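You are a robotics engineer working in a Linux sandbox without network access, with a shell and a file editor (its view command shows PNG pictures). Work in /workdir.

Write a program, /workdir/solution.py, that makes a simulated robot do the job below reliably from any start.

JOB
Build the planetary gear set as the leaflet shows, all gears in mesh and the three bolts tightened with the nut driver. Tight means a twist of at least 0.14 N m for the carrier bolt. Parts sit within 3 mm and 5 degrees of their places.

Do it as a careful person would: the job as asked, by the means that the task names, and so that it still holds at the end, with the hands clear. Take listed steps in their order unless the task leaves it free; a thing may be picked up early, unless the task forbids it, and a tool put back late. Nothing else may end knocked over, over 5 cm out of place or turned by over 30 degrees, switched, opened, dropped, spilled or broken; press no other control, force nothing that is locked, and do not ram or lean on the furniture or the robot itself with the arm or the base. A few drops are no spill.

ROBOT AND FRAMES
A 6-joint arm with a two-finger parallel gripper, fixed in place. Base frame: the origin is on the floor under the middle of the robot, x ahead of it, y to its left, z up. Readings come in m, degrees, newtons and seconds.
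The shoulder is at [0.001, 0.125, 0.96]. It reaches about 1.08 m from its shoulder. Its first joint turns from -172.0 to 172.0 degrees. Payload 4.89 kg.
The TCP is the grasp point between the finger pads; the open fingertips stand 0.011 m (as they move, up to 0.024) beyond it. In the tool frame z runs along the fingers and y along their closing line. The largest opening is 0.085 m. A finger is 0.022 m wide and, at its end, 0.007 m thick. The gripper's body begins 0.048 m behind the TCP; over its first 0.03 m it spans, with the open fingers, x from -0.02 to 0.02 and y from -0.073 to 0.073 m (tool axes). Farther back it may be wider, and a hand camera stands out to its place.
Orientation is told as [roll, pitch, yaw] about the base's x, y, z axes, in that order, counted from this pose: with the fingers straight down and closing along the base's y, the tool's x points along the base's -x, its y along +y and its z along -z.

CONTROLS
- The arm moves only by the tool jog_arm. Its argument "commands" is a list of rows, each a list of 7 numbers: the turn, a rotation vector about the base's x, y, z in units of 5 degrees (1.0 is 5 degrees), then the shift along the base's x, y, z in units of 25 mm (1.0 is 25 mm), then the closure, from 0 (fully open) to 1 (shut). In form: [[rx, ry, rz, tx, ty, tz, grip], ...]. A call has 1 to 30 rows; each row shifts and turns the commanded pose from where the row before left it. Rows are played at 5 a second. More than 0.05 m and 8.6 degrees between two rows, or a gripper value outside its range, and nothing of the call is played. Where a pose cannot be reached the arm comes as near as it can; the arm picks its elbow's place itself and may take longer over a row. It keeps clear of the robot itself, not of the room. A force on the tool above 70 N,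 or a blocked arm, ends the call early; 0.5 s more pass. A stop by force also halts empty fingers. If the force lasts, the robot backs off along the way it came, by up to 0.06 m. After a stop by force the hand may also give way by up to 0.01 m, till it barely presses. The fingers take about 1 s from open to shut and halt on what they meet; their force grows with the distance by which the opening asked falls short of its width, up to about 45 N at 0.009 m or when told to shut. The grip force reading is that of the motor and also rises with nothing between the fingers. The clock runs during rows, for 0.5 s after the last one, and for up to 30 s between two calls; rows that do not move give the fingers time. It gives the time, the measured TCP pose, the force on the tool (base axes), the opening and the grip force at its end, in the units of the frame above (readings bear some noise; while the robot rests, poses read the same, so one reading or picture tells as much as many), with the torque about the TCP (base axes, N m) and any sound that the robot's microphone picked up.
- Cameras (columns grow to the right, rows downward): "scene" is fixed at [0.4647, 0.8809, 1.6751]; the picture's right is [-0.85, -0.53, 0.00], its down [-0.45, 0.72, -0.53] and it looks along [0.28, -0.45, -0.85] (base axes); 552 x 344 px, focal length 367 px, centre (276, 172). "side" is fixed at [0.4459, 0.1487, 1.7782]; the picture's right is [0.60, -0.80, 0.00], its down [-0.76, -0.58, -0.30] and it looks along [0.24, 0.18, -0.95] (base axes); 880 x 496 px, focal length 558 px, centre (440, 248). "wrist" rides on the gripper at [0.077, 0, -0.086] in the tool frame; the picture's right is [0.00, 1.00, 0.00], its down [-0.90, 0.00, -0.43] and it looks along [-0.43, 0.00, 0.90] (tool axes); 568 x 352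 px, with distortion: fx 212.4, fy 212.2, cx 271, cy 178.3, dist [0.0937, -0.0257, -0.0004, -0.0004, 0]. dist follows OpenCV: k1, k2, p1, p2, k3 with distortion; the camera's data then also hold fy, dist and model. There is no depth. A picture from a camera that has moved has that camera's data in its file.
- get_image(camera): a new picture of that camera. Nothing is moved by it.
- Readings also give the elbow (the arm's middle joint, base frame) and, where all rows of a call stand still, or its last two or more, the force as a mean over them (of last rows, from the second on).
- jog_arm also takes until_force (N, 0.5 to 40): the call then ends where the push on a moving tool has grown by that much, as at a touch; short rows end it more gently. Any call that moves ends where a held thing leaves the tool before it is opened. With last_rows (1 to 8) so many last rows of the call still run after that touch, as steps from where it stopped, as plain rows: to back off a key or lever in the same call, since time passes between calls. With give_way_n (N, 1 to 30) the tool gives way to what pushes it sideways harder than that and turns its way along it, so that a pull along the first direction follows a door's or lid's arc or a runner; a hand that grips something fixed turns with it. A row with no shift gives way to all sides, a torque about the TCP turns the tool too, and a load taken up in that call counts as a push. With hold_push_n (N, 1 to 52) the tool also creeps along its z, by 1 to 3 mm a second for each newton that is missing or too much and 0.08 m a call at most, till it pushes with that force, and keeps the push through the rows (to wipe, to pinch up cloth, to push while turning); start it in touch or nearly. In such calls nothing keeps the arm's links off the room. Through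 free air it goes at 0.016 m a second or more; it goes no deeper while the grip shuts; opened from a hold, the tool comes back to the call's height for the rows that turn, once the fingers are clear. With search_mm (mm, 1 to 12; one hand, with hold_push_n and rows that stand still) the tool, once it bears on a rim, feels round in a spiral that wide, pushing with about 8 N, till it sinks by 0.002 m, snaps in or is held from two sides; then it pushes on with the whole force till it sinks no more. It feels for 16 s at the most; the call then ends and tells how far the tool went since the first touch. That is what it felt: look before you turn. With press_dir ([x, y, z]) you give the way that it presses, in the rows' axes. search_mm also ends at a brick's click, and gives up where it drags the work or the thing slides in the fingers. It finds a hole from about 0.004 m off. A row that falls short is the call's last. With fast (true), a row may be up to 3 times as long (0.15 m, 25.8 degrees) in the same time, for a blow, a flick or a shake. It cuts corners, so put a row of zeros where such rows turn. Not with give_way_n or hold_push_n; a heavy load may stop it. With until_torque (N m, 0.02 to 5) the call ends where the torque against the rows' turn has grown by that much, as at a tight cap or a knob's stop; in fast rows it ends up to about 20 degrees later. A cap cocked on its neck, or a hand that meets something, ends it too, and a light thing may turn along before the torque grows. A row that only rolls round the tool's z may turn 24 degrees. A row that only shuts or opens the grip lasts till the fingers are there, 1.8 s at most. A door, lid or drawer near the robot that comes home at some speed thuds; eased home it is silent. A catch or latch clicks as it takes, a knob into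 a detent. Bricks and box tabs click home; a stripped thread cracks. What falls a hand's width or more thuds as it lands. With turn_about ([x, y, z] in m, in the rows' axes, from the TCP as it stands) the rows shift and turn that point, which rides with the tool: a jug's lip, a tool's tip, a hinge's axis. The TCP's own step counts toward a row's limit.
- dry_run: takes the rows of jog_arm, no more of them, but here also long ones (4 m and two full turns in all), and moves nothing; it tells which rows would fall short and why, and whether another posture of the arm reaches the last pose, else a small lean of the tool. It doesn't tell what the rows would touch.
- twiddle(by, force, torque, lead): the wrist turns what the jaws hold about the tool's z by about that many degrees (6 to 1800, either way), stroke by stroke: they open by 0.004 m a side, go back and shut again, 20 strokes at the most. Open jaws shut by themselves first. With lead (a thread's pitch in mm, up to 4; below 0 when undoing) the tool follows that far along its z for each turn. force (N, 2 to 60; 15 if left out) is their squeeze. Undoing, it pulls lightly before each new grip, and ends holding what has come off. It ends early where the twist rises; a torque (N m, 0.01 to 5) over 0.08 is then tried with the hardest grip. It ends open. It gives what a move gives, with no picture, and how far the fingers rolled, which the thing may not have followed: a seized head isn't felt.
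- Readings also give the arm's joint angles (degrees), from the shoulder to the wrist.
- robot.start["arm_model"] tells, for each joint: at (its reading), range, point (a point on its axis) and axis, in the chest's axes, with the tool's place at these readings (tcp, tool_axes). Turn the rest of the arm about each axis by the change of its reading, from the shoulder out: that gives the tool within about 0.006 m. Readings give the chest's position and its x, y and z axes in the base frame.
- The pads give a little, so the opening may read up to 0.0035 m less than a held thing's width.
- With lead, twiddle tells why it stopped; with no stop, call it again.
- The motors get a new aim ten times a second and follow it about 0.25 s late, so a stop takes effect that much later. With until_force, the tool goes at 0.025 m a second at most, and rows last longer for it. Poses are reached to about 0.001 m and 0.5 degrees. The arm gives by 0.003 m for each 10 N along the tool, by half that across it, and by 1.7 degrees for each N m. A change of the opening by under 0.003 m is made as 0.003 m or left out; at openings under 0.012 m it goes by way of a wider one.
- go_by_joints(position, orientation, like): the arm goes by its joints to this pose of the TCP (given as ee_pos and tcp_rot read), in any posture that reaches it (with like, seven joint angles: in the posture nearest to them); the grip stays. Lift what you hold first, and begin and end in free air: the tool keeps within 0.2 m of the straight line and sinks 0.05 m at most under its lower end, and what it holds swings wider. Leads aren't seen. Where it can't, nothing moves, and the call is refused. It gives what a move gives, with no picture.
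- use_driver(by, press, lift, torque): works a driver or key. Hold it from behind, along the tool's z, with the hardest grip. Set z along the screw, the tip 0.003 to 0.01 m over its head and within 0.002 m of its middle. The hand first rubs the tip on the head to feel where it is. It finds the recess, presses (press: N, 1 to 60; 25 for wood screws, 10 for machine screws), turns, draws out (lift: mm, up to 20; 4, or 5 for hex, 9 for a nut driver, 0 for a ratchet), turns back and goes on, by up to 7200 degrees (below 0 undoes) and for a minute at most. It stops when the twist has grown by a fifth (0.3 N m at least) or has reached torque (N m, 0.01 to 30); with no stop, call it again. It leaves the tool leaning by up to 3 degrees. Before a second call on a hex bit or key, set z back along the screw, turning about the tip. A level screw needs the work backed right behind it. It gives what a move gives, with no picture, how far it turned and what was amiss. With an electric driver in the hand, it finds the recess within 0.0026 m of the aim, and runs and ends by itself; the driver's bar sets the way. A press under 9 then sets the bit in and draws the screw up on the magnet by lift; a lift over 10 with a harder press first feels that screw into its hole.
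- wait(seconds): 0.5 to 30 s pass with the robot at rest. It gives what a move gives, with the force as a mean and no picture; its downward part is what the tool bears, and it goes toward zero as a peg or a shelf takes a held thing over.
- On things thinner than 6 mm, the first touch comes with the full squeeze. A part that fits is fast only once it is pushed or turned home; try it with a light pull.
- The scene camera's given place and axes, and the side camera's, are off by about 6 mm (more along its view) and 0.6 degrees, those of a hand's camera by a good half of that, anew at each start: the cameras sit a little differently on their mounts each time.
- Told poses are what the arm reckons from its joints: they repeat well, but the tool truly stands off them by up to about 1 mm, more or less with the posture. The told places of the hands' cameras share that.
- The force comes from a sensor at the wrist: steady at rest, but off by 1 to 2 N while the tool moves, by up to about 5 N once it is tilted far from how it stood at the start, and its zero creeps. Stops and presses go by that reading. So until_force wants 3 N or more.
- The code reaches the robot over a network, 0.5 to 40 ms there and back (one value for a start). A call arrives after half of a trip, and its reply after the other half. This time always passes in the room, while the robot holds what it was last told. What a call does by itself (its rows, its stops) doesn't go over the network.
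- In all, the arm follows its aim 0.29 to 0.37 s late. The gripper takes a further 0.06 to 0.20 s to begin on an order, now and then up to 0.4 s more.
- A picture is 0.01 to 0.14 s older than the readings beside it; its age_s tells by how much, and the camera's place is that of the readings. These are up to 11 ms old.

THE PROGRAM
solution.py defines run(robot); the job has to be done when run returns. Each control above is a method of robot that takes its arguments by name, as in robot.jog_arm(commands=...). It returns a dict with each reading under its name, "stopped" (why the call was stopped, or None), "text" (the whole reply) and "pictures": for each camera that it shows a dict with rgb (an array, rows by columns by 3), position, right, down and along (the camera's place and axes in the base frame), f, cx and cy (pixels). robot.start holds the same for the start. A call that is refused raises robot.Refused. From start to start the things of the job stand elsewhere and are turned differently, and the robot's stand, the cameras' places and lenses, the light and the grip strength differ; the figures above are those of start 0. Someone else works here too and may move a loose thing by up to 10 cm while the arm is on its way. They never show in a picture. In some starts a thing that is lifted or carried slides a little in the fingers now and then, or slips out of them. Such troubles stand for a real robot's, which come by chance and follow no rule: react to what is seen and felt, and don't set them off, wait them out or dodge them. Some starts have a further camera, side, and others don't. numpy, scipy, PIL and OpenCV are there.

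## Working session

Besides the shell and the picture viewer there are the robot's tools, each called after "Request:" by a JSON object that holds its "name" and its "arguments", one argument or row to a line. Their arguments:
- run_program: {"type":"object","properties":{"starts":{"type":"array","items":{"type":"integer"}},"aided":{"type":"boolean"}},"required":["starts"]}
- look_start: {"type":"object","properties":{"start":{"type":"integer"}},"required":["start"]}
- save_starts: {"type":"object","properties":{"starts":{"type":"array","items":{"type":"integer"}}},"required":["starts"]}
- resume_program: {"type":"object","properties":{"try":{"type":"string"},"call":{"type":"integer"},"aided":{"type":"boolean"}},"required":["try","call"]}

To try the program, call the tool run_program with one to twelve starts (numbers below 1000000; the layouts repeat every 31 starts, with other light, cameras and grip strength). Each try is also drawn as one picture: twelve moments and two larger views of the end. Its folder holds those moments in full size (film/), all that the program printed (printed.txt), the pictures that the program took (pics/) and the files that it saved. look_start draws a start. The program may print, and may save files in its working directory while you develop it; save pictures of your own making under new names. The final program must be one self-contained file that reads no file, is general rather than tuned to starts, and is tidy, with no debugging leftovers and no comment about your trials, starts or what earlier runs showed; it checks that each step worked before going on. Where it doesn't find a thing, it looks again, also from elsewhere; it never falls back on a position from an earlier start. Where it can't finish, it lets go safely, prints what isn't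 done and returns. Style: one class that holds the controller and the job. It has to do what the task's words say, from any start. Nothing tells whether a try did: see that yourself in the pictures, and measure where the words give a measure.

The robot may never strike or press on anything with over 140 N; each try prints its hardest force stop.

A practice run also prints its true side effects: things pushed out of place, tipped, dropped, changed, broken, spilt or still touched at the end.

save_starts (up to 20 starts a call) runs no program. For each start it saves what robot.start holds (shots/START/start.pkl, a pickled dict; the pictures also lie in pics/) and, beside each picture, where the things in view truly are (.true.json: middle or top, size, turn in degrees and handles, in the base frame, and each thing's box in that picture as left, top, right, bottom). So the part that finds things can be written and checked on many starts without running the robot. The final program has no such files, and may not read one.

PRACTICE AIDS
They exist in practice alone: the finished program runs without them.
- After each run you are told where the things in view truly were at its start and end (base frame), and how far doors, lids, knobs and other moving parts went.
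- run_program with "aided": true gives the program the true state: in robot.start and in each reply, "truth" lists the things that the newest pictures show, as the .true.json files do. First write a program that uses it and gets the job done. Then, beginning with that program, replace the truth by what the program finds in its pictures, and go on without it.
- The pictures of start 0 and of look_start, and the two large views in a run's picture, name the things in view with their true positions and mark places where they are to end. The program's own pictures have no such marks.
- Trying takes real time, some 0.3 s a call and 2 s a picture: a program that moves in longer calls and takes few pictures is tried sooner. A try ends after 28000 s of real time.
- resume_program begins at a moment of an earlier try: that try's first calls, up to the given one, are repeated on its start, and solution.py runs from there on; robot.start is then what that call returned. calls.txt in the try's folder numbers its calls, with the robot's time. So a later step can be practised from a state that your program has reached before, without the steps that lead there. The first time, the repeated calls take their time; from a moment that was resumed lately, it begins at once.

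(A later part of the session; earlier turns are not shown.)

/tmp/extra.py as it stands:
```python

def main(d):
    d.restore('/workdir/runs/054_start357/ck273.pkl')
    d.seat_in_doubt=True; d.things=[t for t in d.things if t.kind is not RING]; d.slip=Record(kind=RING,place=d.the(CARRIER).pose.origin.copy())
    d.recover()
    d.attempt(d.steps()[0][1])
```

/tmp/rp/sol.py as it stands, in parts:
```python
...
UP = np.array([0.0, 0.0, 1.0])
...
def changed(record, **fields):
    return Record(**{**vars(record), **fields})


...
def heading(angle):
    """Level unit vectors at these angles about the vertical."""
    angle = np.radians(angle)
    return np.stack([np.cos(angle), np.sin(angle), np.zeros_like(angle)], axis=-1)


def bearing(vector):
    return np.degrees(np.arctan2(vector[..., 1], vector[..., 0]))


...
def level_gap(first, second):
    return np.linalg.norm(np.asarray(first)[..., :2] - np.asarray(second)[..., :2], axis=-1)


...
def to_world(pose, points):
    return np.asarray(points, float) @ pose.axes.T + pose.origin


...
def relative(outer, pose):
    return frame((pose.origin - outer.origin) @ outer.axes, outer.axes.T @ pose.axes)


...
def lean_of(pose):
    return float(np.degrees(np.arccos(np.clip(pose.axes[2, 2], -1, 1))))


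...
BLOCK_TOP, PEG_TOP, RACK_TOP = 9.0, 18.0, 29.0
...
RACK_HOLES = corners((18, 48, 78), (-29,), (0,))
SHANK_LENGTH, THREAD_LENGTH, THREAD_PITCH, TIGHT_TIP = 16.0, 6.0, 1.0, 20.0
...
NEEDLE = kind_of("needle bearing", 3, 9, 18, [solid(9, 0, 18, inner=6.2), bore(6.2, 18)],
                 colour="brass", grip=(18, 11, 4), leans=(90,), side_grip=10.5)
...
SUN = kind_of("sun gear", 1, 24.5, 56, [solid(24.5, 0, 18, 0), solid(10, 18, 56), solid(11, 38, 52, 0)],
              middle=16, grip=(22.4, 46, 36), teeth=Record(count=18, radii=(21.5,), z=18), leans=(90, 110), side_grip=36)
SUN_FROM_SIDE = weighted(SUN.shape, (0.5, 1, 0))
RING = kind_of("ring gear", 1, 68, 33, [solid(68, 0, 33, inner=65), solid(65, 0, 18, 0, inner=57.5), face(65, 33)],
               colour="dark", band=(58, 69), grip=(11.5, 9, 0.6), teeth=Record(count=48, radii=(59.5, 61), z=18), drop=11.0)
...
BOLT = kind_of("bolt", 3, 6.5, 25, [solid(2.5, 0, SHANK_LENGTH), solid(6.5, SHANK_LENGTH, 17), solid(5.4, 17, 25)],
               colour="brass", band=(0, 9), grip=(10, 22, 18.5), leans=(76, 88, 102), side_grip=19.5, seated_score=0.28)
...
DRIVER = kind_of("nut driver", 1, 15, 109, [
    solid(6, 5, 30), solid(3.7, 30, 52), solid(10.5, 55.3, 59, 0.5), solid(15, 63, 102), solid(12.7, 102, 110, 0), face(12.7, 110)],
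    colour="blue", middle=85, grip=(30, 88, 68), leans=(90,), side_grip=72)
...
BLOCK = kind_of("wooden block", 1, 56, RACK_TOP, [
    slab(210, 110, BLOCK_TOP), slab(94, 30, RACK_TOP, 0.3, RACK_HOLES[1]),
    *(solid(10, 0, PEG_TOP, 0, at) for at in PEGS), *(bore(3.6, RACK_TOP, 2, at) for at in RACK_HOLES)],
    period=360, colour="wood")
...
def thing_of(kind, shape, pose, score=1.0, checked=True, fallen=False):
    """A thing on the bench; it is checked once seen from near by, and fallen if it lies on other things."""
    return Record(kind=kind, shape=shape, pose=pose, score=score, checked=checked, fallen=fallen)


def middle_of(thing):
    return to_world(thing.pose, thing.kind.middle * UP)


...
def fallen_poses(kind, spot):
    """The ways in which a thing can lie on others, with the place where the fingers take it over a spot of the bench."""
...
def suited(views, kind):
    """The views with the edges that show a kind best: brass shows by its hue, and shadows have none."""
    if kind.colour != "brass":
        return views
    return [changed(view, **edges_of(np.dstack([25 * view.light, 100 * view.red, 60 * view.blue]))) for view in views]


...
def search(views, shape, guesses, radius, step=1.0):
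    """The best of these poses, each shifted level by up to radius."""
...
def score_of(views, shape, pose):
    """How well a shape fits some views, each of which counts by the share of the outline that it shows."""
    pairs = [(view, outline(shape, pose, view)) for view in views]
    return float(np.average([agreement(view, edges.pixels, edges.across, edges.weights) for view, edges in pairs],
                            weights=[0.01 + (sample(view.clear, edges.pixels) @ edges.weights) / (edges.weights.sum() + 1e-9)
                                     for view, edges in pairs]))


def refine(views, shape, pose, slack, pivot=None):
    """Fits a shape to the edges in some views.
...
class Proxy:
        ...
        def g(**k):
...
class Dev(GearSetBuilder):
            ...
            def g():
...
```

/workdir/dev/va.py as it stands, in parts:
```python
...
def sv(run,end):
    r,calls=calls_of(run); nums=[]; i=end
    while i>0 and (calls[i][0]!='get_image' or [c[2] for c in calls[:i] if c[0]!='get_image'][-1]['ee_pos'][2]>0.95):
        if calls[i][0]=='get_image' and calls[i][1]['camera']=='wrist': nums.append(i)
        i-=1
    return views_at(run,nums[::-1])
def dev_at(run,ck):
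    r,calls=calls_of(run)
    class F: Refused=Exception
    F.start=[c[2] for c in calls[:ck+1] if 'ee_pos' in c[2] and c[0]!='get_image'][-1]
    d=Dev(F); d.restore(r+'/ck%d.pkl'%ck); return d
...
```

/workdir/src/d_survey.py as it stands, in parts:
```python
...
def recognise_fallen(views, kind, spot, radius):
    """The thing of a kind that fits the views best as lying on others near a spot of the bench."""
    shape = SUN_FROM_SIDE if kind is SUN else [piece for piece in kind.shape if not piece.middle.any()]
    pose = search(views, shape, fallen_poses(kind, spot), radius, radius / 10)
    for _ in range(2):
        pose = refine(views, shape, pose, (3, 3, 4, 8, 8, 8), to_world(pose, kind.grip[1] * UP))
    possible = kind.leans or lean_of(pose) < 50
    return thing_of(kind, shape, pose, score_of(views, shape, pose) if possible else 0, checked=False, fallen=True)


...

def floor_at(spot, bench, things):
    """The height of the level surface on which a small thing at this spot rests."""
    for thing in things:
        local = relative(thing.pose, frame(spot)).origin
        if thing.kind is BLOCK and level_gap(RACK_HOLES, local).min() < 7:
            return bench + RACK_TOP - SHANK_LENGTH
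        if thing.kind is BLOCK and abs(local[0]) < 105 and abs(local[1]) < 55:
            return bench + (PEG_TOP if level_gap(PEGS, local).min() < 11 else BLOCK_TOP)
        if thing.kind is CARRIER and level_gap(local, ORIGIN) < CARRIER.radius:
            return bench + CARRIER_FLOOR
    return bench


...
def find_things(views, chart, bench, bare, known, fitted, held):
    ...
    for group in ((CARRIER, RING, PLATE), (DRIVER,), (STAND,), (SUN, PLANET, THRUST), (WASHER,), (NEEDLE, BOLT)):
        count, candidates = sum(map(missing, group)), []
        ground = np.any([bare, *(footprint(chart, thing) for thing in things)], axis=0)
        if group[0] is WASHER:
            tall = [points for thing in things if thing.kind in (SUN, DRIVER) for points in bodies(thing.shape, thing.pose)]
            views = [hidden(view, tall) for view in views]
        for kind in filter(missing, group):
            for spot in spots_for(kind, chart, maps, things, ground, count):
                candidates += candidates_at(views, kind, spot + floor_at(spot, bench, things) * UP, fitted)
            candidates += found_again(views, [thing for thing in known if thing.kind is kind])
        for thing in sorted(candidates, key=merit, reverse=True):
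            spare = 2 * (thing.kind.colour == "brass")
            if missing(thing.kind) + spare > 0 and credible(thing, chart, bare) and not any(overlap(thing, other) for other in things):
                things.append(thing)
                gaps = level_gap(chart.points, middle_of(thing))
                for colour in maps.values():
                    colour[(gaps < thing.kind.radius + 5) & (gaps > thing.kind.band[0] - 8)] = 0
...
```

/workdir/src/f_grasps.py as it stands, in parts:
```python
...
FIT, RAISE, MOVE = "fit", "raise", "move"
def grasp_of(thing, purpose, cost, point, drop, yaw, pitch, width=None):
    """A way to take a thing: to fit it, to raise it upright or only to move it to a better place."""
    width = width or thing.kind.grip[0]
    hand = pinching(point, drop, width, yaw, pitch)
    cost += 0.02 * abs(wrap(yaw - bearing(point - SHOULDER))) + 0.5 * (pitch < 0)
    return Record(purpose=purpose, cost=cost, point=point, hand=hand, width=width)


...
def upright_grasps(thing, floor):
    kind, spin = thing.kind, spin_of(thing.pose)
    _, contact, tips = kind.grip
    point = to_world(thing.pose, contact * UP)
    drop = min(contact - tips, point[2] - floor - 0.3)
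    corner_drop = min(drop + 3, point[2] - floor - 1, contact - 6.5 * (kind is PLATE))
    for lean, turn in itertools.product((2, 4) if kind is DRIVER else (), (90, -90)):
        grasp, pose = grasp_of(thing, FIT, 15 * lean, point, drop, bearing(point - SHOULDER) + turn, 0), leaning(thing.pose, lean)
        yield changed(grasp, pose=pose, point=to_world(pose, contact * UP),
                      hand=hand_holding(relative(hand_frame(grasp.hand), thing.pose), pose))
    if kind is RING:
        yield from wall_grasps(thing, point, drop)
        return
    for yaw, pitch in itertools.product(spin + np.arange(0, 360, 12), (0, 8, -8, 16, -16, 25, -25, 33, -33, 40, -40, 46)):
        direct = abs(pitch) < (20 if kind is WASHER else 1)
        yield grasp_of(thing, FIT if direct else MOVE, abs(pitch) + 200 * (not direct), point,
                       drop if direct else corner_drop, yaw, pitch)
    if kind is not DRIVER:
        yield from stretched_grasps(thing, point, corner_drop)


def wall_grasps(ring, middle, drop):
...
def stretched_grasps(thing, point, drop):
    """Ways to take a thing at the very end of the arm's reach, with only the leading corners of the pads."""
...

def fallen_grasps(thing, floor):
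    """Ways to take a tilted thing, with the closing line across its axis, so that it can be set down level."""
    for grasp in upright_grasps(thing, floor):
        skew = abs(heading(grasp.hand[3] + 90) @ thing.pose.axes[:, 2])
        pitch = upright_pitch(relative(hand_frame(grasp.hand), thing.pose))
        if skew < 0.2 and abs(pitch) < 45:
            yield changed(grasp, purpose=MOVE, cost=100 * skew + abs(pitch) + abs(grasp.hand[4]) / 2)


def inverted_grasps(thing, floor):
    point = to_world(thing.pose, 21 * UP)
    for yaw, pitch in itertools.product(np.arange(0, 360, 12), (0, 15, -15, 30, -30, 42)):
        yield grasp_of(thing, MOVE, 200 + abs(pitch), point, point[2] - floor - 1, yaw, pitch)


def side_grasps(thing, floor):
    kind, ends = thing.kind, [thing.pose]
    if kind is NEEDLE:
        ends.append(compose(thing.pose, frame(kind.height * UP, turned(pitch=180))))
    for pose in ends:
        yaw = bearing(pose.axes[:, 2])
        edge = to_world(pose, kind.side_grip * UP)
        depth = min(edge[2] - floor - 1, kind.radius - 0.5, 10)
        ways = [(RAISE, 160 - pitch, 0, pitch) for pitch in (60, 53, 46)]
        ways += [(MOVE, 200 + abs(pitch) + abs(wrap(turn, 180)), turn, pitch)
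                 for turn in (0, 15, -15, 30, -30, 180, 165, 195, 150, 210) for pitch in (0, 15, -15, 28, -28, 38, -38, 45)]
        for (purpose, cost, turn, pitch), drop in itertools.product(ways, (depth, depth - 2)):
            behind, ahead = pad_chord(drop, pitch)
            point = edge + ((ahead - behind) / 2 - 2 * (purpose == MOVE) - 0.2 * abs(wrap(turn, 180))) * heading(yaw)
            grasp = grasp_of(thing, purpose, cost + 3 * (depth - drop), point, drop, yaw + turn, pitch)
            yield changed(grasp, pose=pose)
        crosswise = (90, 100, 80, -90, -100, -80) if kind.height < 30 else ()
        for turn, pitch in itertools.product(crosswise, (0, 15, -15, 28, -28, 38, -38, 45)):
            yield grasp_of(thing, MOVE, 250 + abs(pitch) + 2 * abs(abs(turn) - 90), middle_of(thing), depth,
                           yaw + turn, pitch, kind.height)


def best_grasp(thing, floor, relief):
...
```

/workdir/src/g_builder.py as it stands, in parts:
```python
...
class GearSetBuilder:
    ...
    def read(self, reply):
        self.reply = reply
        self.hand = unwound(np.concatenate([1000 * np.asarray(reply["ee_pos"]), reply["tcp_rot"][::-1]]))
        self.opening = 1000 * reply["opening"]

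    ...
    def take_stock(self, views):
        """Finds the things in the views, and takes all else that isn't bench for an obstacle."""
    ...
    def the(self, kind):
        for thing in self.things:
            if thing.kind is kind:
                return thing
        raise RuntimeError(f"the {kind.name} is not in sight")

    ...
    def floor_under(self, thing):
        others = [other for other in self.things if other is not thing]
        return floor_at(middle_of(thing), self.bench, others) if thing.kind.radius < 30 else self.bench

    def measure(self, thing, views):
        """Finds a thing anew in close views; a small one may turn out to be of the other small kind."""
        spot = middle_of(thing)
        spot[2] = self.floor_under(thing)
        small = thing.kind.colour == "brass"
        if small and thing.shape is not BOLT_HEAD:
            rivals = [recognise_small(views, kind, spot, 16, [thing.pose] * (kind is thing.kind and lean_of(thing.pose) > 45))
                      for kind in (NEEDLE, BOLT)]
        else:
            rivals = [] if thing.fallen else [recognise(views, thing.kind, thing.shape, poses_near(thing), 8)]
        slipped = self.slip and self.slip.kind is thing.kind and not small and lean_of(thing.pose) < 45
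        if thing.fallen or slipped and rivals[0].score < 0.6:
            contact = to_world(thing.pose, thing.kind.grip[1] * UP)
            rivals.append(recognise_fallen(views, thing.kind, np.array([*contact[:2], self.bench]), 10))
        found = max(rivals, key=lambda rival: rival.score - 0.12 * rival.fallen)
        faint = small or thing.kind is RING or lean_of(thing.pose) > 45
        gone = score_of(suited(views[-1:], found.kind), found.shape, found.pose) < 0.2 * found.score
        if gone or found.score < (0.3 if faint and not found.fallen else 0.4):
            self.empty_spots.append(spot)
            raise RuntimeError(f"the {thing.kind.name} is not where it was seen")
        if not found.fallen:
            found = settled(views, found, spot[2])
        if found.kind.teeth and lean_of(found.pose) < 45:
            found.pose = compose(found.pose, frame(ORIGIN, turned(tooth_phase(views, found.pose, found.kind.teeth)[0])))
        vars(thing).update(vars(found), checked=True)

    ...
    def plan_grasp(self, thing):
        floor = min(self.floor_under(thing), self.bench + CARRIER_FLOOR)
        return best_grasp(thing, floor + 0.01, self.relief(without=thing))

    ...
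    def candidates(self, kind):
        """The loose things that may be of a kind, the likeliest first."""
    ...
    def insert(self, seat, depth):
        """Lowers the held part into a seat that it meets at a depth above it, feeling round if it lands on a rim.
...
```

```bash
cd /workdir && cat > /tmp/e.py <<'E'
import sys; sys.path.insert(0,'dev'); from ed import *
D='src/d_survey.py'; B='src/g_builder.py'; F='src/f_grasps.py'
sub(D,'''    shape = SUN_FROM_SIDE if kind is SUN else [piece for piece in kind.shape if not piece.middle.any()]
    pose = search(views, shape, fallen_poses(kind, spot), radius, radius / 10)
    for _ in range(2):
        pose = refine(views, shape, pose, (3, 3, 4, 8, 8, 8), to_world(pose, kind.grip[1] * UP))
    possible = kind.leans or lean_of(pose) < 50
    return thing_of(kind, shape, pose, score_of(views, shape, pose) if possible else 0, checked=False, fallen=True)
''','''    def fitted(shape, guesses):
        pose = search(views, shape, guesses, radius, radius / 10)
        for _ in range(2):
            pose = refine(views, shape, pose, (3, 3, 4, 8, 8, 8), to_world(pose, kind.grip[1] * UP))
        possible = kind.leans or lean_of(pose) < 50
        return thing_of(kind, shape, pose, score_of(views, shape, pose) if possible else 0, checked=False, fallen=True)

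    poses = fallen_poses(kind, spot)
    if kind is SUN:
        return max(fitted(SUN.shape, [pose for pose in poses if lean_of(pose) < 45]),
                   fitted(SUN_FROM_SIDE, [pose for pose in poses if lean_of(pose) > 45]), key=lambda thing: thing.score)
    return fitted([piece for piece in kind.shape if not piece.middle.any()], poses)


def convincing(views, thing):
    """Whether a thing fits close views well enough, and is still there in the last of them."""
    faint = thing.kind.colour in ("brass", "dark") or lean_of(thing.pose) > 45
    gone = score_of(suited(views[-1:], thing.kind), thing.shape, thing.pose) < 0.2 * thing.score
    return not gone and thing.score > (0.3 if faint and not thing.fallen else 0.4)
''')
sub(D,'''def floor_at(spot, bench, things):
    """The height of the level surface on which a small thing at this spot rests."""
''','''def floor_at(kind, spot, bench, things):
    """The height of the level surface on which a small thing of a kind rests at this spot."""
''')
sub(D,'''        if thing.kind is BLOCK and level_gap(RACK_HOLES, local).min() < 7:
            return bench + RACK_TOP - SHANK_LENGTH
''','''        if thing.kind is BLOCK and (np.abs(local - RACK_HOLES[1])[:2] < [47, 15]).all():
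            return bench + RACK_TOP - SHANK_LENGTH * (kind is BOLT and level_gap(RACK_HOLES, local).min() < 7)
''')
sub(D,'floor_at(spot, bench, things) * UP','floor_at(kind, spot, bench, things) * UP')
sub(B,'floor_at(middle_of(thing), self.bench, others)','floor_at(thing.kind, middle_of(thing), self.bench, others)')
sub(B,'''        found = max(rivals, key=lambda rival: rival.score - 0.12 * rival.fallen)
        faint = small or thing.kind is RING or lean_of(thing.pose) > 45
        gone = score_of(suited(views[-1:], found.kind), found.shape, found.pose) < 0.2 * found.score
        if gone or found.score < (0.3 if faint and not found.fallen else 0.4):
            self.empty_spots.append(spot)
            raise RuntimeError(f"the {thing.kind.name} is not where it was seen")
''','''        rivals = [rival for rival in rivals if convincing(views, rival)]
        if not rivals:
            self.empty_spots.append(spot)
            raise RuntimeError(f"the {thing.kind.name} is not where it was seen")
        found = max(rivals, key=lambda rival: rival.score - 0.12 * rival.fallen)
''')
sub(F,'''    if kind is not DRIVER:
        yield from stretched_grasps(thing, point, corner_drop)
''','''    if kind is not DRIVER:
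        yield from stretched_grasps(thing, point, corner_drop)
        yield from edge_grasps(thing, point, drop, np.arange(0, 360, 12))
''')
sub(F,'''def fallen_grasps(thing, floor):
''','''def edge_grasps(thing, point, drop, yaws, width=None):
    """Ways to take a thing that lies against another, with only the edges of the pads."""
    for yaw, shift in itertools.product(yaws, (6, -6, 9, -9)):
        yield grasp_of(thing, MOVE, 300 + 5 * abs(shift), point + shift * heading(yaw), drop, yaw, 0, width)


def fallen_grasps(thing, floor):
''')
sub(F,'''            yield changed(grasp, purpose=MOVE, cost=100 * skew + abs(pitch) + abs(grasp.hand[4]) / 2)
''','''            yield changed(grasp, purpose=MOVE, cost=100 * skew + abs(pitch) + grasp.cost % 200 / 2)
''')
sub(F,'''        yield grasp_of(thing, MOVE, 200 + abs(pitch), point, point[2] - floor - 1, yaw, pitch)
''','''        yield grasp_of(thing, MOVE, 200 + abs(pitch), point, point[2] - floor - 1, yaw, pitch)
    yield from edge_grasps(thing, point, point[2] - floor - 1, np.arange(0, 360, 12))
''')
sub(F,'''                           yaw + turn, pitch, kind.height)
''','''                           yaw + turn, pitch, kind.height)
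        yield from edge_grasps(thing, middle_of(thing), depth, yaw + np.array(crosswise), kind.height)
''')
E
python3 /tmp/e.py; cat > /tmp/t.py <<'E'
exec(open('/workdir/dev/pre.py').read())
d=dev_at('059_start411',649); d.things=[t for t in d.things if t.kind is not NEEDLE]
for e in (695,767,831):
    d.take_stock(sv('059_start411',e)); print([(round(t.score,2),middle_of(t).round().astype(int),round(lean_of(t.pose))) for t in d.things if t.kind is NEEDLE]); d.things=[t for t in d.things if t.kind is not NEEDLE]
d=dev_at('059_start419',625); d.things=[t for t in d.things if t.kind is not BOLT]
for e in (695,735):
    d.take_stock(sv('059_start419',e)); t=d.candidates(BOLT)[0]; b=d.the(BLOCK)
    L=relative(b.pose,t.pose); g=d.plan_grasp(t); print(t.score,to_world(L,12.5*UP),bearing(L.axes[:,2]),g and (g.cost,g.hand,g.opening))
E
python3 /tmp/t.py
```

```text
[(0.36, array([521, 436, 772]), 95), (0.25, array([1109,  103,  748]), 99), (0.27, array([1108,  139,  748]), 93)]
[(0.31, array([523, 433, 777]), 84), (0.27, array([1109, -305,  747]), 93)]
[(0.27, array([629, 530, 754]), 95), (0.26, array([608, 602, 752]), 108), (0.3, array([908, 137, 747]), 90)]
0.32955559323704214 [83.55 -7.05 15.61] 16.696547662632103 None
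0.3554841727059157 [83.44 -7.01 16.01] 14.82821881189496 None
```

```bash
cd /workdir && ls && wc -l src/*.py && cat mk.sh && cat /tmp/t.py
```

```text
dev
lib0.py
mk.sh
pics
runs
shots
show_truth.py
solution.py
src
start0
summ.py
   95 src/a_geometry.py
  150 src/b_parts.py
  222 src/c_vision.py
  309 src/d_survey.py
  184 src/e_robot.py
  122 src/f_grasps.py
  774 src/g_builder.py
 1856 total
#!/bin/bash
# mk.sh final | dev [extra.py]
cd /workdir
python3 - "$@" <<'PY'
import sys,glob
src='\n'.join(open(f).read().strip('\n')+'\n\n' for f in sorted(glob.glob('src/*.py'))).rstrip('\n')+'\n'
if sys.argv[1]=='dev':
    src+=open('dev/wrap.py').read()
    if len(sys.argv)>2: src+=open(sys.argv[2]).read()
compile(src,'solution.py','exec'); open('solution.py','w').write(src)
PY
exec(open('/workdir/dev/pre.py').read())
d=dev_at('059_start411',649); d.things=[t for t in d.things if t.kind is not NEEDLE]
for e in (695,767,831):
    d.take_stock(sv('059_start411',e)); print([(round(t.score,2),middle_of(t).round().astype(int),round(lean_of(t.pose))) for t in d.things if t.kind is NEEDLE]); d.things=[t for t in d.things if t.kind is not NEEDLE]
d=dev_at('059_start419',625); d.things=[t for t in d.things if t.kind is not BOLT]
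for e in (695,735):
    d.take_stock(sv('059_start419',e)); t=d.candidates(BOLT)[0]; b=d.the(BLOCK)
    L=relative(b.pose,t.pose); g=d.plan_grasp(t); print(t.score,to_world(L,12.5*UP),bearing(L.axes[:,2]),g and (g.cost,g.hand,g.opening))
```

```bash
cd /workdir && cat src/d_survey.py
```

```text
# ---------------------------------------------------------------- the bench from above

def chart_of(low, high, cell):
    """A grid of square cells over a part of the level plane."""
    xs, ys = (np.arange(low[k], high[k], cell, dtype=np.float32) for k in (0, 1))
    points = np.stack([*np.meshgrid(xs, ys), np.zeros((len(ys), len(xs)), np.float32)], axis=-1)
    return Record(low=np.array(low[:2], float), cell=cell, points=points, size=points.shape[:2])


def cells_of(chart, points):
    """The column and row of the cells in which these points lie."""
    cells = ((np.asarray(points)[..., :2] - chart.low) / chart.cell).round().astype(np.int32)
    return np.clip(cells, 0, np.array(chart.size[::-1], np.int32) - 1)


def look_up(chart, values, points):
    cells = cells_of(chart, points)
    return values[cells[..., 1], cells[..., 0]]


def area_of(chart, points):
    """The cells within the convex outline of some points."""
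    cells = ((points[:, :2] - chart.low) / chart.cell).round().astype(np.int32)
    return cv2.fillConvexPoly(np.zeros(chart.size, np.uint8), cv2.convexHull(cells), 1) > 0


def footprint(chart, thing):
    return area_of(chart, np.vstack(bodies(thing.shape, thing.pose)))


def depth_within(chart, area):
    """The distance of each cell of an area from its border."""
    return chart.cell * np.minimum(cv2.distanceTransform(area.astype(np.uint8), cv2.DIST_L2, 5), max(chart.size))


def largest_patch(area):
    labels, count = ndimage.label(area)
    if count == 0:
        return area
    return labels == 1 + np.bincount(labels.ravel())[1:].argmax()


def colours_at(views, chart, height):
    """For each view, the colour ratios and the light of a level plane, and the cells that it sees well."""
    points = chart.points + np.float32(height * UP)
    for view in views:
        pixels = project(view, points).astype(np.float32)
        layers = cv2.remap(np.dstack([view.red, view.blue, view.light, view.clear]), pixels, None, cv2.INTER_LINEAR)
        seen = (layers[..., 3] > 0.99) & (level_gap(points, view.eye) < 1.4 * (view.eye[2] - height))
        yield layers[..., 0], layers[..., 1], layers[..., 2], seen


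def bare_bench(views, chart, height):
    """The cells in which any view sees the bench top itself."""
    bare = np.zeros(chart.size, bool)
    for red, blue, _, seen in colours_at(views, chart, height):
        bare |= seen & (np.hypot(red, blue) < 0.11)
    return largest_patch(depth_within(chart, bare) > 1.5 * chart.cell)


def colour_maps(views, chart, height):
    """Maps, from 0 to 1, of how much each cell shows the colours that the things have at their heights."""
    tests = dict(steel=lambda red, blue, light: np.minimum(np.hypot(red, blue) / 0.25, (0.55 - red) / 0.15),
                 wood=lambda red, blue, light: (red - 0.35) / 0.15,
                 brass=lambda red, blue, light: (-blue - 0.355 * red) / 0.25,
                 bronze=lambda red, blue, light: (red - 0.62) / 0.15,
                 dark=lambda red, blue, light: -light / 0.8,
                 blue=lambda red, blue, light: (blue - red - 0.4) / 0.3)
    layers = {}
    for lift, names in ((8, ("steel", "wood")), (12, ("brass", "bronze", "dark")), (20, ("brass", "dark", "blue")), (85, ("blue",))):
        sums, count = np.zeros((len(names), *chart.size), np.float32), np.full(chart.size, 0.01, np.float32)
        for red, blue, light, seen in colours_at(views, chart, height + lift):
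            bench = seen & (np.hypot(red, blue) < 0.11)
            light = light - (np.median(light[bench]) if bench.any() else 0)
            sums += [seen * np.clip(tests[name](red, blue, light), 0, 1) for name in names]
            count += seen
        layers.update({(name, lift): layer for name, layer in zip(names, sums / count)})
    return dict(steel=layers["steel", 8], wood=layers["wood", 8], bronze=layers["bronze", 12], dark=layers["dark", 12],
                brass=np.maximum(layers["brass", 12], 0.6 * layers["steel", 8]),
                brass_on_wood=np.maximum(layers["brass", 20], layers["dark", 20]),
                blue=np.maximum(layers["blue", 20], layers["blue", 85]))


def likely_spots(chart, colour, band, count):
    """The places where a colour fills a band of radii and not what lies round that band."""
    ticks = np.arange(-int((band[1] + 10) / chart.cell), int((band[1] + 10) / chart.cell) + 1) * chart.cell
    radii = np.hypot(*np.meshgrid(ticks, ticks))
    inside = (radii >= band[0]) & (radii <= band[1])
    around = (radii >= band[0] - 20) & (radii <= band[1] + 10) & (np.abs(radii - np.clip(radii, *band)) > 4)
    response = cv2.filter2D(colour, -1, (inside / inside.sum() - around / around.sum()).astype(np.float32))
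    spots = []
    while len(spots) < count and response.max() > 0.06:
        spots.append(chart.points[np.unravel_index(response.argmax(), chart.size)].astype(float))
        response[level_gap(chart.points, spots[-1]) < band[1] + 8] = 0
    return spots


def best_views(views, point, count=4):
    """Those of the views that show a point from nearest by."""
    showing = [view for view in views if sample(view.clear, project(view, point + circle(12, count=6))).min() > 0.99]
    return sorted(showing, key=lambda view: np.linalg.norm(view.eye - point))[:count]


def recognise(views, kind, shape, guesses, radius):
    """The thing of a kind that fits the views best near some guessed poses."""
    views = suited(views, kind)
    pose = search(views, shape, guesses, radius, max(1.25, radius / 12))
    lean = 8 if 45 < lean_of(pose) < 135 else 0
    pose = refine(views, shape, pose, (3, 3, 1.5, lean, lean, 8 if kind.period or lean else 0))
    return thing_of(kind, shape, pose, score_of(views, shape, pose), checked=False)


def recognise_small(views, kind, spot, radius, guesses=()):
    """The needle bearing or bolt that fits the views best near a spot.

    The head of a lying bolt can pass for a bolt that stands on its tip, so that is the last resort.
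    """
    found = recognise(views, kind, kind.shape, [*resting_poses(kind, spot), *guesses], radius)
    if kind is BOLT and found.score < 0.36:
        on_tip = recognise(views, kind, kind.shape, [frame(spot)], radius)
        return on_tip if on_tip.score > found.score + 0.2 else found
    return found


def recognise_fallen(views, kind, spot, radius):
    """The thing of a kind that fits the views best as lying on others near a spot of the bench."""
    def fitted(shape, guesses):
        pose = search(views, shape, guesses, radius, radius / 10)
        for _ in range(2):
            pose = refine(views, shape, pose, (3, 3, 4, 8, 8, 8), to_world(pose, kind.grip[1] * UP))
        possible = kind.leans or lean_of(pose) < 50
        return thing_of(kind, shape, pose, score_of(views, shape, pose) if possible else 0, checked=False, fallen=True)

    poses = fallen_poses(kind, spot)
    if kind is SUN:
        return max(fitted(SUN.shape, [pose for pose in poses if lean_of(pose) < 45]),
                   fitted(SUN_FROM_SIDE, [pose for pose in poses if lean_of(pose) > 45]), key=lambda thing: thing.score)
    return fitted([piece for piece in kind.shape if not piece.middle.any()], poses)


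def convincing(views, thing):
    """Whether a thing fits close views well enough, and is still there in the last of them."""
    faint = thing.kind.colour in ("brass", "dark") or lean_of(thing.pose) > 45
    gone = score_of(suited(views[-1:], thing.kind), thing.shape, thing.pose) < 0.2 * thing.score
    return not gone and thing.score > (0.3 if faint and not thing.fallen else 0.4)


def poses_near(thing):
    """Guesses of a thing's pose, turned a little either way; a lying driver may also point the other way."""
    turns = (0, 3, -3) if thing.kind.period else (0,)
    if thing.shape is DRIVER.shape:
        turns = (*range(-8, 9, 2), *range(172, 189, 2))
    return [nudged(thing.pose, np.array([0, 0, 0, 0, 0, turn]), middle_of(thing)) for turn in turns]


def settled(views, thing, floor):
    """A thing that is fitted anew as resting on a floor, unless it lies on its side and is seen to be propped up."""
    views, lying = suited(views, thing.kind), 45 < lean_of(thing.pose) < 135
    pose, errors = thing.pose, np.array(thing.kind.leans) - lean_of(thing.pose)
    if lying and (thing.kind is not BOLT or errors.min() > 0) and np.abs(errors).min() < 10:
        turn = min(errors, key=abs) * unit(np.cross(UP, pose.axes[:, 2]))
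        pose = nudged(pose, np.concatenate([ORIGIN, turn]), middle_of(thing))
    points = np.vstack(bodies(thing.kind.shape, pose))
    foot = points[points[:, 2].argmin()] if lean_of(pose) > 45 else pose.origin
    ray = foot - views[-1].eye
    shift = ray * (floor - foot[2]) / ray[2]
    lean = 3 * (lying and thing.kind is BOLT)
    slack = (2, 2, 0, lean, lean, 2 * bool(thing.kind.period or lying))
    pose = refine(views, thing.shape, frame(pose.origin + shift, pose.axes), slack, foot + shift)
    score = score_of(views, thing.shape, pose)
    propped = lying and foot[2] > floor + 5 and score < thing.score - 0.12
    return thing if propped else changed(thing, pose=pose, score=score)


def floor_at(kind, spot, bench, things):
    """The height of the level surface on which a small thing of a kind rests at this spot."""
    for thing in things:
        local = relative(thing.pose, frame(spot)).origin
        if thing.kind is BLOCK and (np.abs(local - RACK_HOLES[1])[:2] < [47, 15]).all():
            return bench + RACK_TOP - SHANK_LENGTH * (kind is BOLT and level_gap(RACK_HOLES, local).min() < 7)
        if thing.kind is BLOCK and abs(local[0]) < 105 and abs(local[1]) < 55:
            return bench + (PEG_TOP if level_gap(PEGS, local).min() < 11 else BLOCK_TOP)
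        if thing.kind is CARRIER and level_gap(local, ORIGIN) < CARRIER.radius:
            return bench + CARRIER_FLOOR
    return bench


def find_block(views, chart, wood, bench):
    patch = largest_patch(wood > 0.5)
    if patch.sum() * chart.cell ** 2 < 8000:
        return []
    middle, size, angle = cv2.minAreaRect(chart.points[patch][:, :2].astype(np.float32))
    spot = np.array([*middle, bench])
    guesses = [frame(spot, turned(angle + 90 * (size[0] < size[1]) + turn)) for turn in (0, 180)]
    return [recognise(best_views(views, spot), BLOCK, BLOCK.shape, guesses, 8)]


def spots_for(kind, chart, maps, things, ground, count):
    """The places at which it is worth looking for a kind, given the larger things and the ground on which it may lie."""
    standing = [thing.pose.origin * [1, 1, 0] for thing in things if thing.kind is DRIVER and lean_of(thing.pose) < 45]
    if kind is STAND and standing:
        return standing
    if kind.colour != "brass":
        return likely_spots(chart, maps[kind.colour], kind.band, count + 4)
    enclosed = depth_within(chart, depth_within(chart, ~ground) < 25) > 29
    spots = []
    for block in (footprint(chart, thing) for thing in things if thing.kind is BLOCK):
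        spots += [spot for name in ("brass", "brass_on_wood") for spot in likely_spots(chart, maps[name] * block, kind.band, 3)]
        enclosed &= depth_within(chart, ~block) > 3
    return spots + likely_spots(chart, maps["brass"] * enclosed, kind.band, count + 5)


def candidates_at(views, kind, spot, fitted):
    """What a thing of a kind would be like at a spot, if any view shows the spot."""
    views = best_views(views, spot + kind.height / 2 * UP)
    shape, guesses = kind.shape, resting_poses(kind, spot)
    if not views:
        return []
    if kind is DRIVER:
        lying = changed(recognise(views, kind, DRIVER_HANDLE, guesses[1:], 11), shape=shape)
        return [recognise(views, kind, DRIVER_HANDLE, guesses[:1], 11), recognise(views, kind, shape, poses_near(lying), 5)]
    if kind is SUN:
        return [recognise(views, kind, shape, guesses[:1], 11), recognise(views, kind, SUN_FROM_SIDE, guesses[1:], 14)]
    if kind.colour == "brass":
        return [recognise_small(views, kind, spot, 11)]
    if kind is CARRIER and fitted:
        shape = assembly_shape(fitted)
        guesses = [frame(spot, turned(fitted[-1].carrier_spin + turn)) for turn in range(-60, 60, 6)]
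    return [recognise(views, kind, shape, guesses, 8)]


def racked_bolt(block, hole):
    """A bolt that hangs by its head in a hole of the block's rack."""
    pose = compose(block.pose, frame(hole + (RACK_TOP - SHANK_LENGTH) * UP))
    return thing_of(BOLT, BOLT_HEAD, pose)


def found_again(views, things):
    """Those of the things that some view shows, each fitted anew near its place."""
    showing = [(thing, best_views(views, middle_of(thing))) for thing in things if not thing.fallen]
    return [recognise(views, thing.kind, thing.shape, [thing.pose], 4) for thing, views in showing if views]


def find_things(views, chart, bench, bare, known, fitted, held):
    """The things on the bench, other than the fitted and held parts; known ones are also sought where they were."""
    def missing(kind):
        return kind.count - sum(part.kind is kind for part in (*things, *fitted, *held))

    def merit(thing):
        """Unlike clutter and the leaflet's drawings, a real part has ground all round it."""
        return thing.score + 0.3 * look_up(chart, ground, middle_of(thing) + circle(thing.kind.radius + 20)).mean()

    maps = colour_maps(views, chart, bench)
    things = find_block(views, chart, maps["wood"], bench)
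    racked = [racked_bolt(block, hole) for block in things for hole in RACK_HOLES]
    things += [bolt for bolt in found_again(views, racked) if bolt.score > 0.35]
    for group in ((CARRIER, RING, PLATE), (DRIVER,), (STAND,), (SUN, PLANET, THRUST), (WASHER,), (NEEDLE, BOLT)):
        count, candidates = sum(map(missing, group)), []
        ground = np.any([bare, *(footprint(chart, thing) for thing in things)], axis=0)
        if group[0] is WASHER:
            tall = [points for thing in things if thing.kind in (SUN, DRIVER) for points in bodies(thing.shape, thing.pose)]
            views = [hidden(view, tall) for view in views]
        for kind in filter(missing, group):
            for spot in spots_for(kind, chart, maps, things, ground, count):
                candidates += candidates_at(views, kind, spot + floor_at(kind, spot, bench, things) * UP, fitted)
            candidates += found_again(views, [thing for thing in known if thing.kind is kind])
        for thing in sorted(candidates, key=merit, reverse=True):
            spare = 2 * (thing.kind.colour == "brass")
            if missing(thing.kind) + spare > 0 and credible(thing, chart, bare) and not any(overlap(thing, other) for other in things):
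                things.append(thing)
                gaps = level_gap(chart.points, middle_of(thing))
                for colour in maps.values():
                    colour[(gaps < thing.kind.radius + 5) & (gaps > thing.kind.band[0] - 8)] = 0
    return things


def find_fallen(views, chart, free, kind, place):
    """What looks most like a part that has slipped out over a place of the bench and lies on other things.

    Only the likeliest of the free spots that show the part's colour are tried.
    """
    colour = colour_maps(views, chart, place[2])[kind.colour] * free
    spots = place + corners(range(-140, 141, 28), range(-140, 141, 28), (0,))
    shares = look_up(chart, colour, spots[:, None] + circle(sum(kind.band) / 2)).mean(axis=1)
    spots = spots[shares > 0.2][np.argsort((level_gap(spots, place) - 150 * shares)[shares > 0.2])]
    best = thing_of(kind, kind.shape, frame(place), 0)
    for spot in spots[:4 if kind is DRIVER else 12 if kind is SUN else 28]:
        showing = best_views(views, spot + 30 * UP, 3)
        if showing and best.score < 0.6:
            best = max(best, recognise_fallen(showing, kind, spot, 20), key=lambda thing: thing.score)
    return best


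def credible(thing, chart, bare):
    """Whether a candidate fits well enough; large blue things can pass for a driver, but have no bench round them."""
    if thing.kind is DRIVER and look_up(chart, bare, middle_of(thing) + circle(48)).mean() < 0.7:
        return thing.score > 0.44
    return thing.score > (0.15 if thing.kind in (CARRIER, STAND) else 0.22)


def overlap(thing, other):
    """Whether two things would take up the same room."""
    gap = level_gap(middle_of(thing), middle_of(other))
    if other.kind is BLOCK:
        return thing.kind.radius > 20 and gap < BLOCK.radius
    if thing.kind is STAND and other.kind is DRIVER or other.kind is RING and gap + thing.kind.radius < RING.band[0]:
        return False
    return gap < 0.85 * (thing.kind.radius + other.kind.radius) + 12 * (thing.score < 0.3)
```

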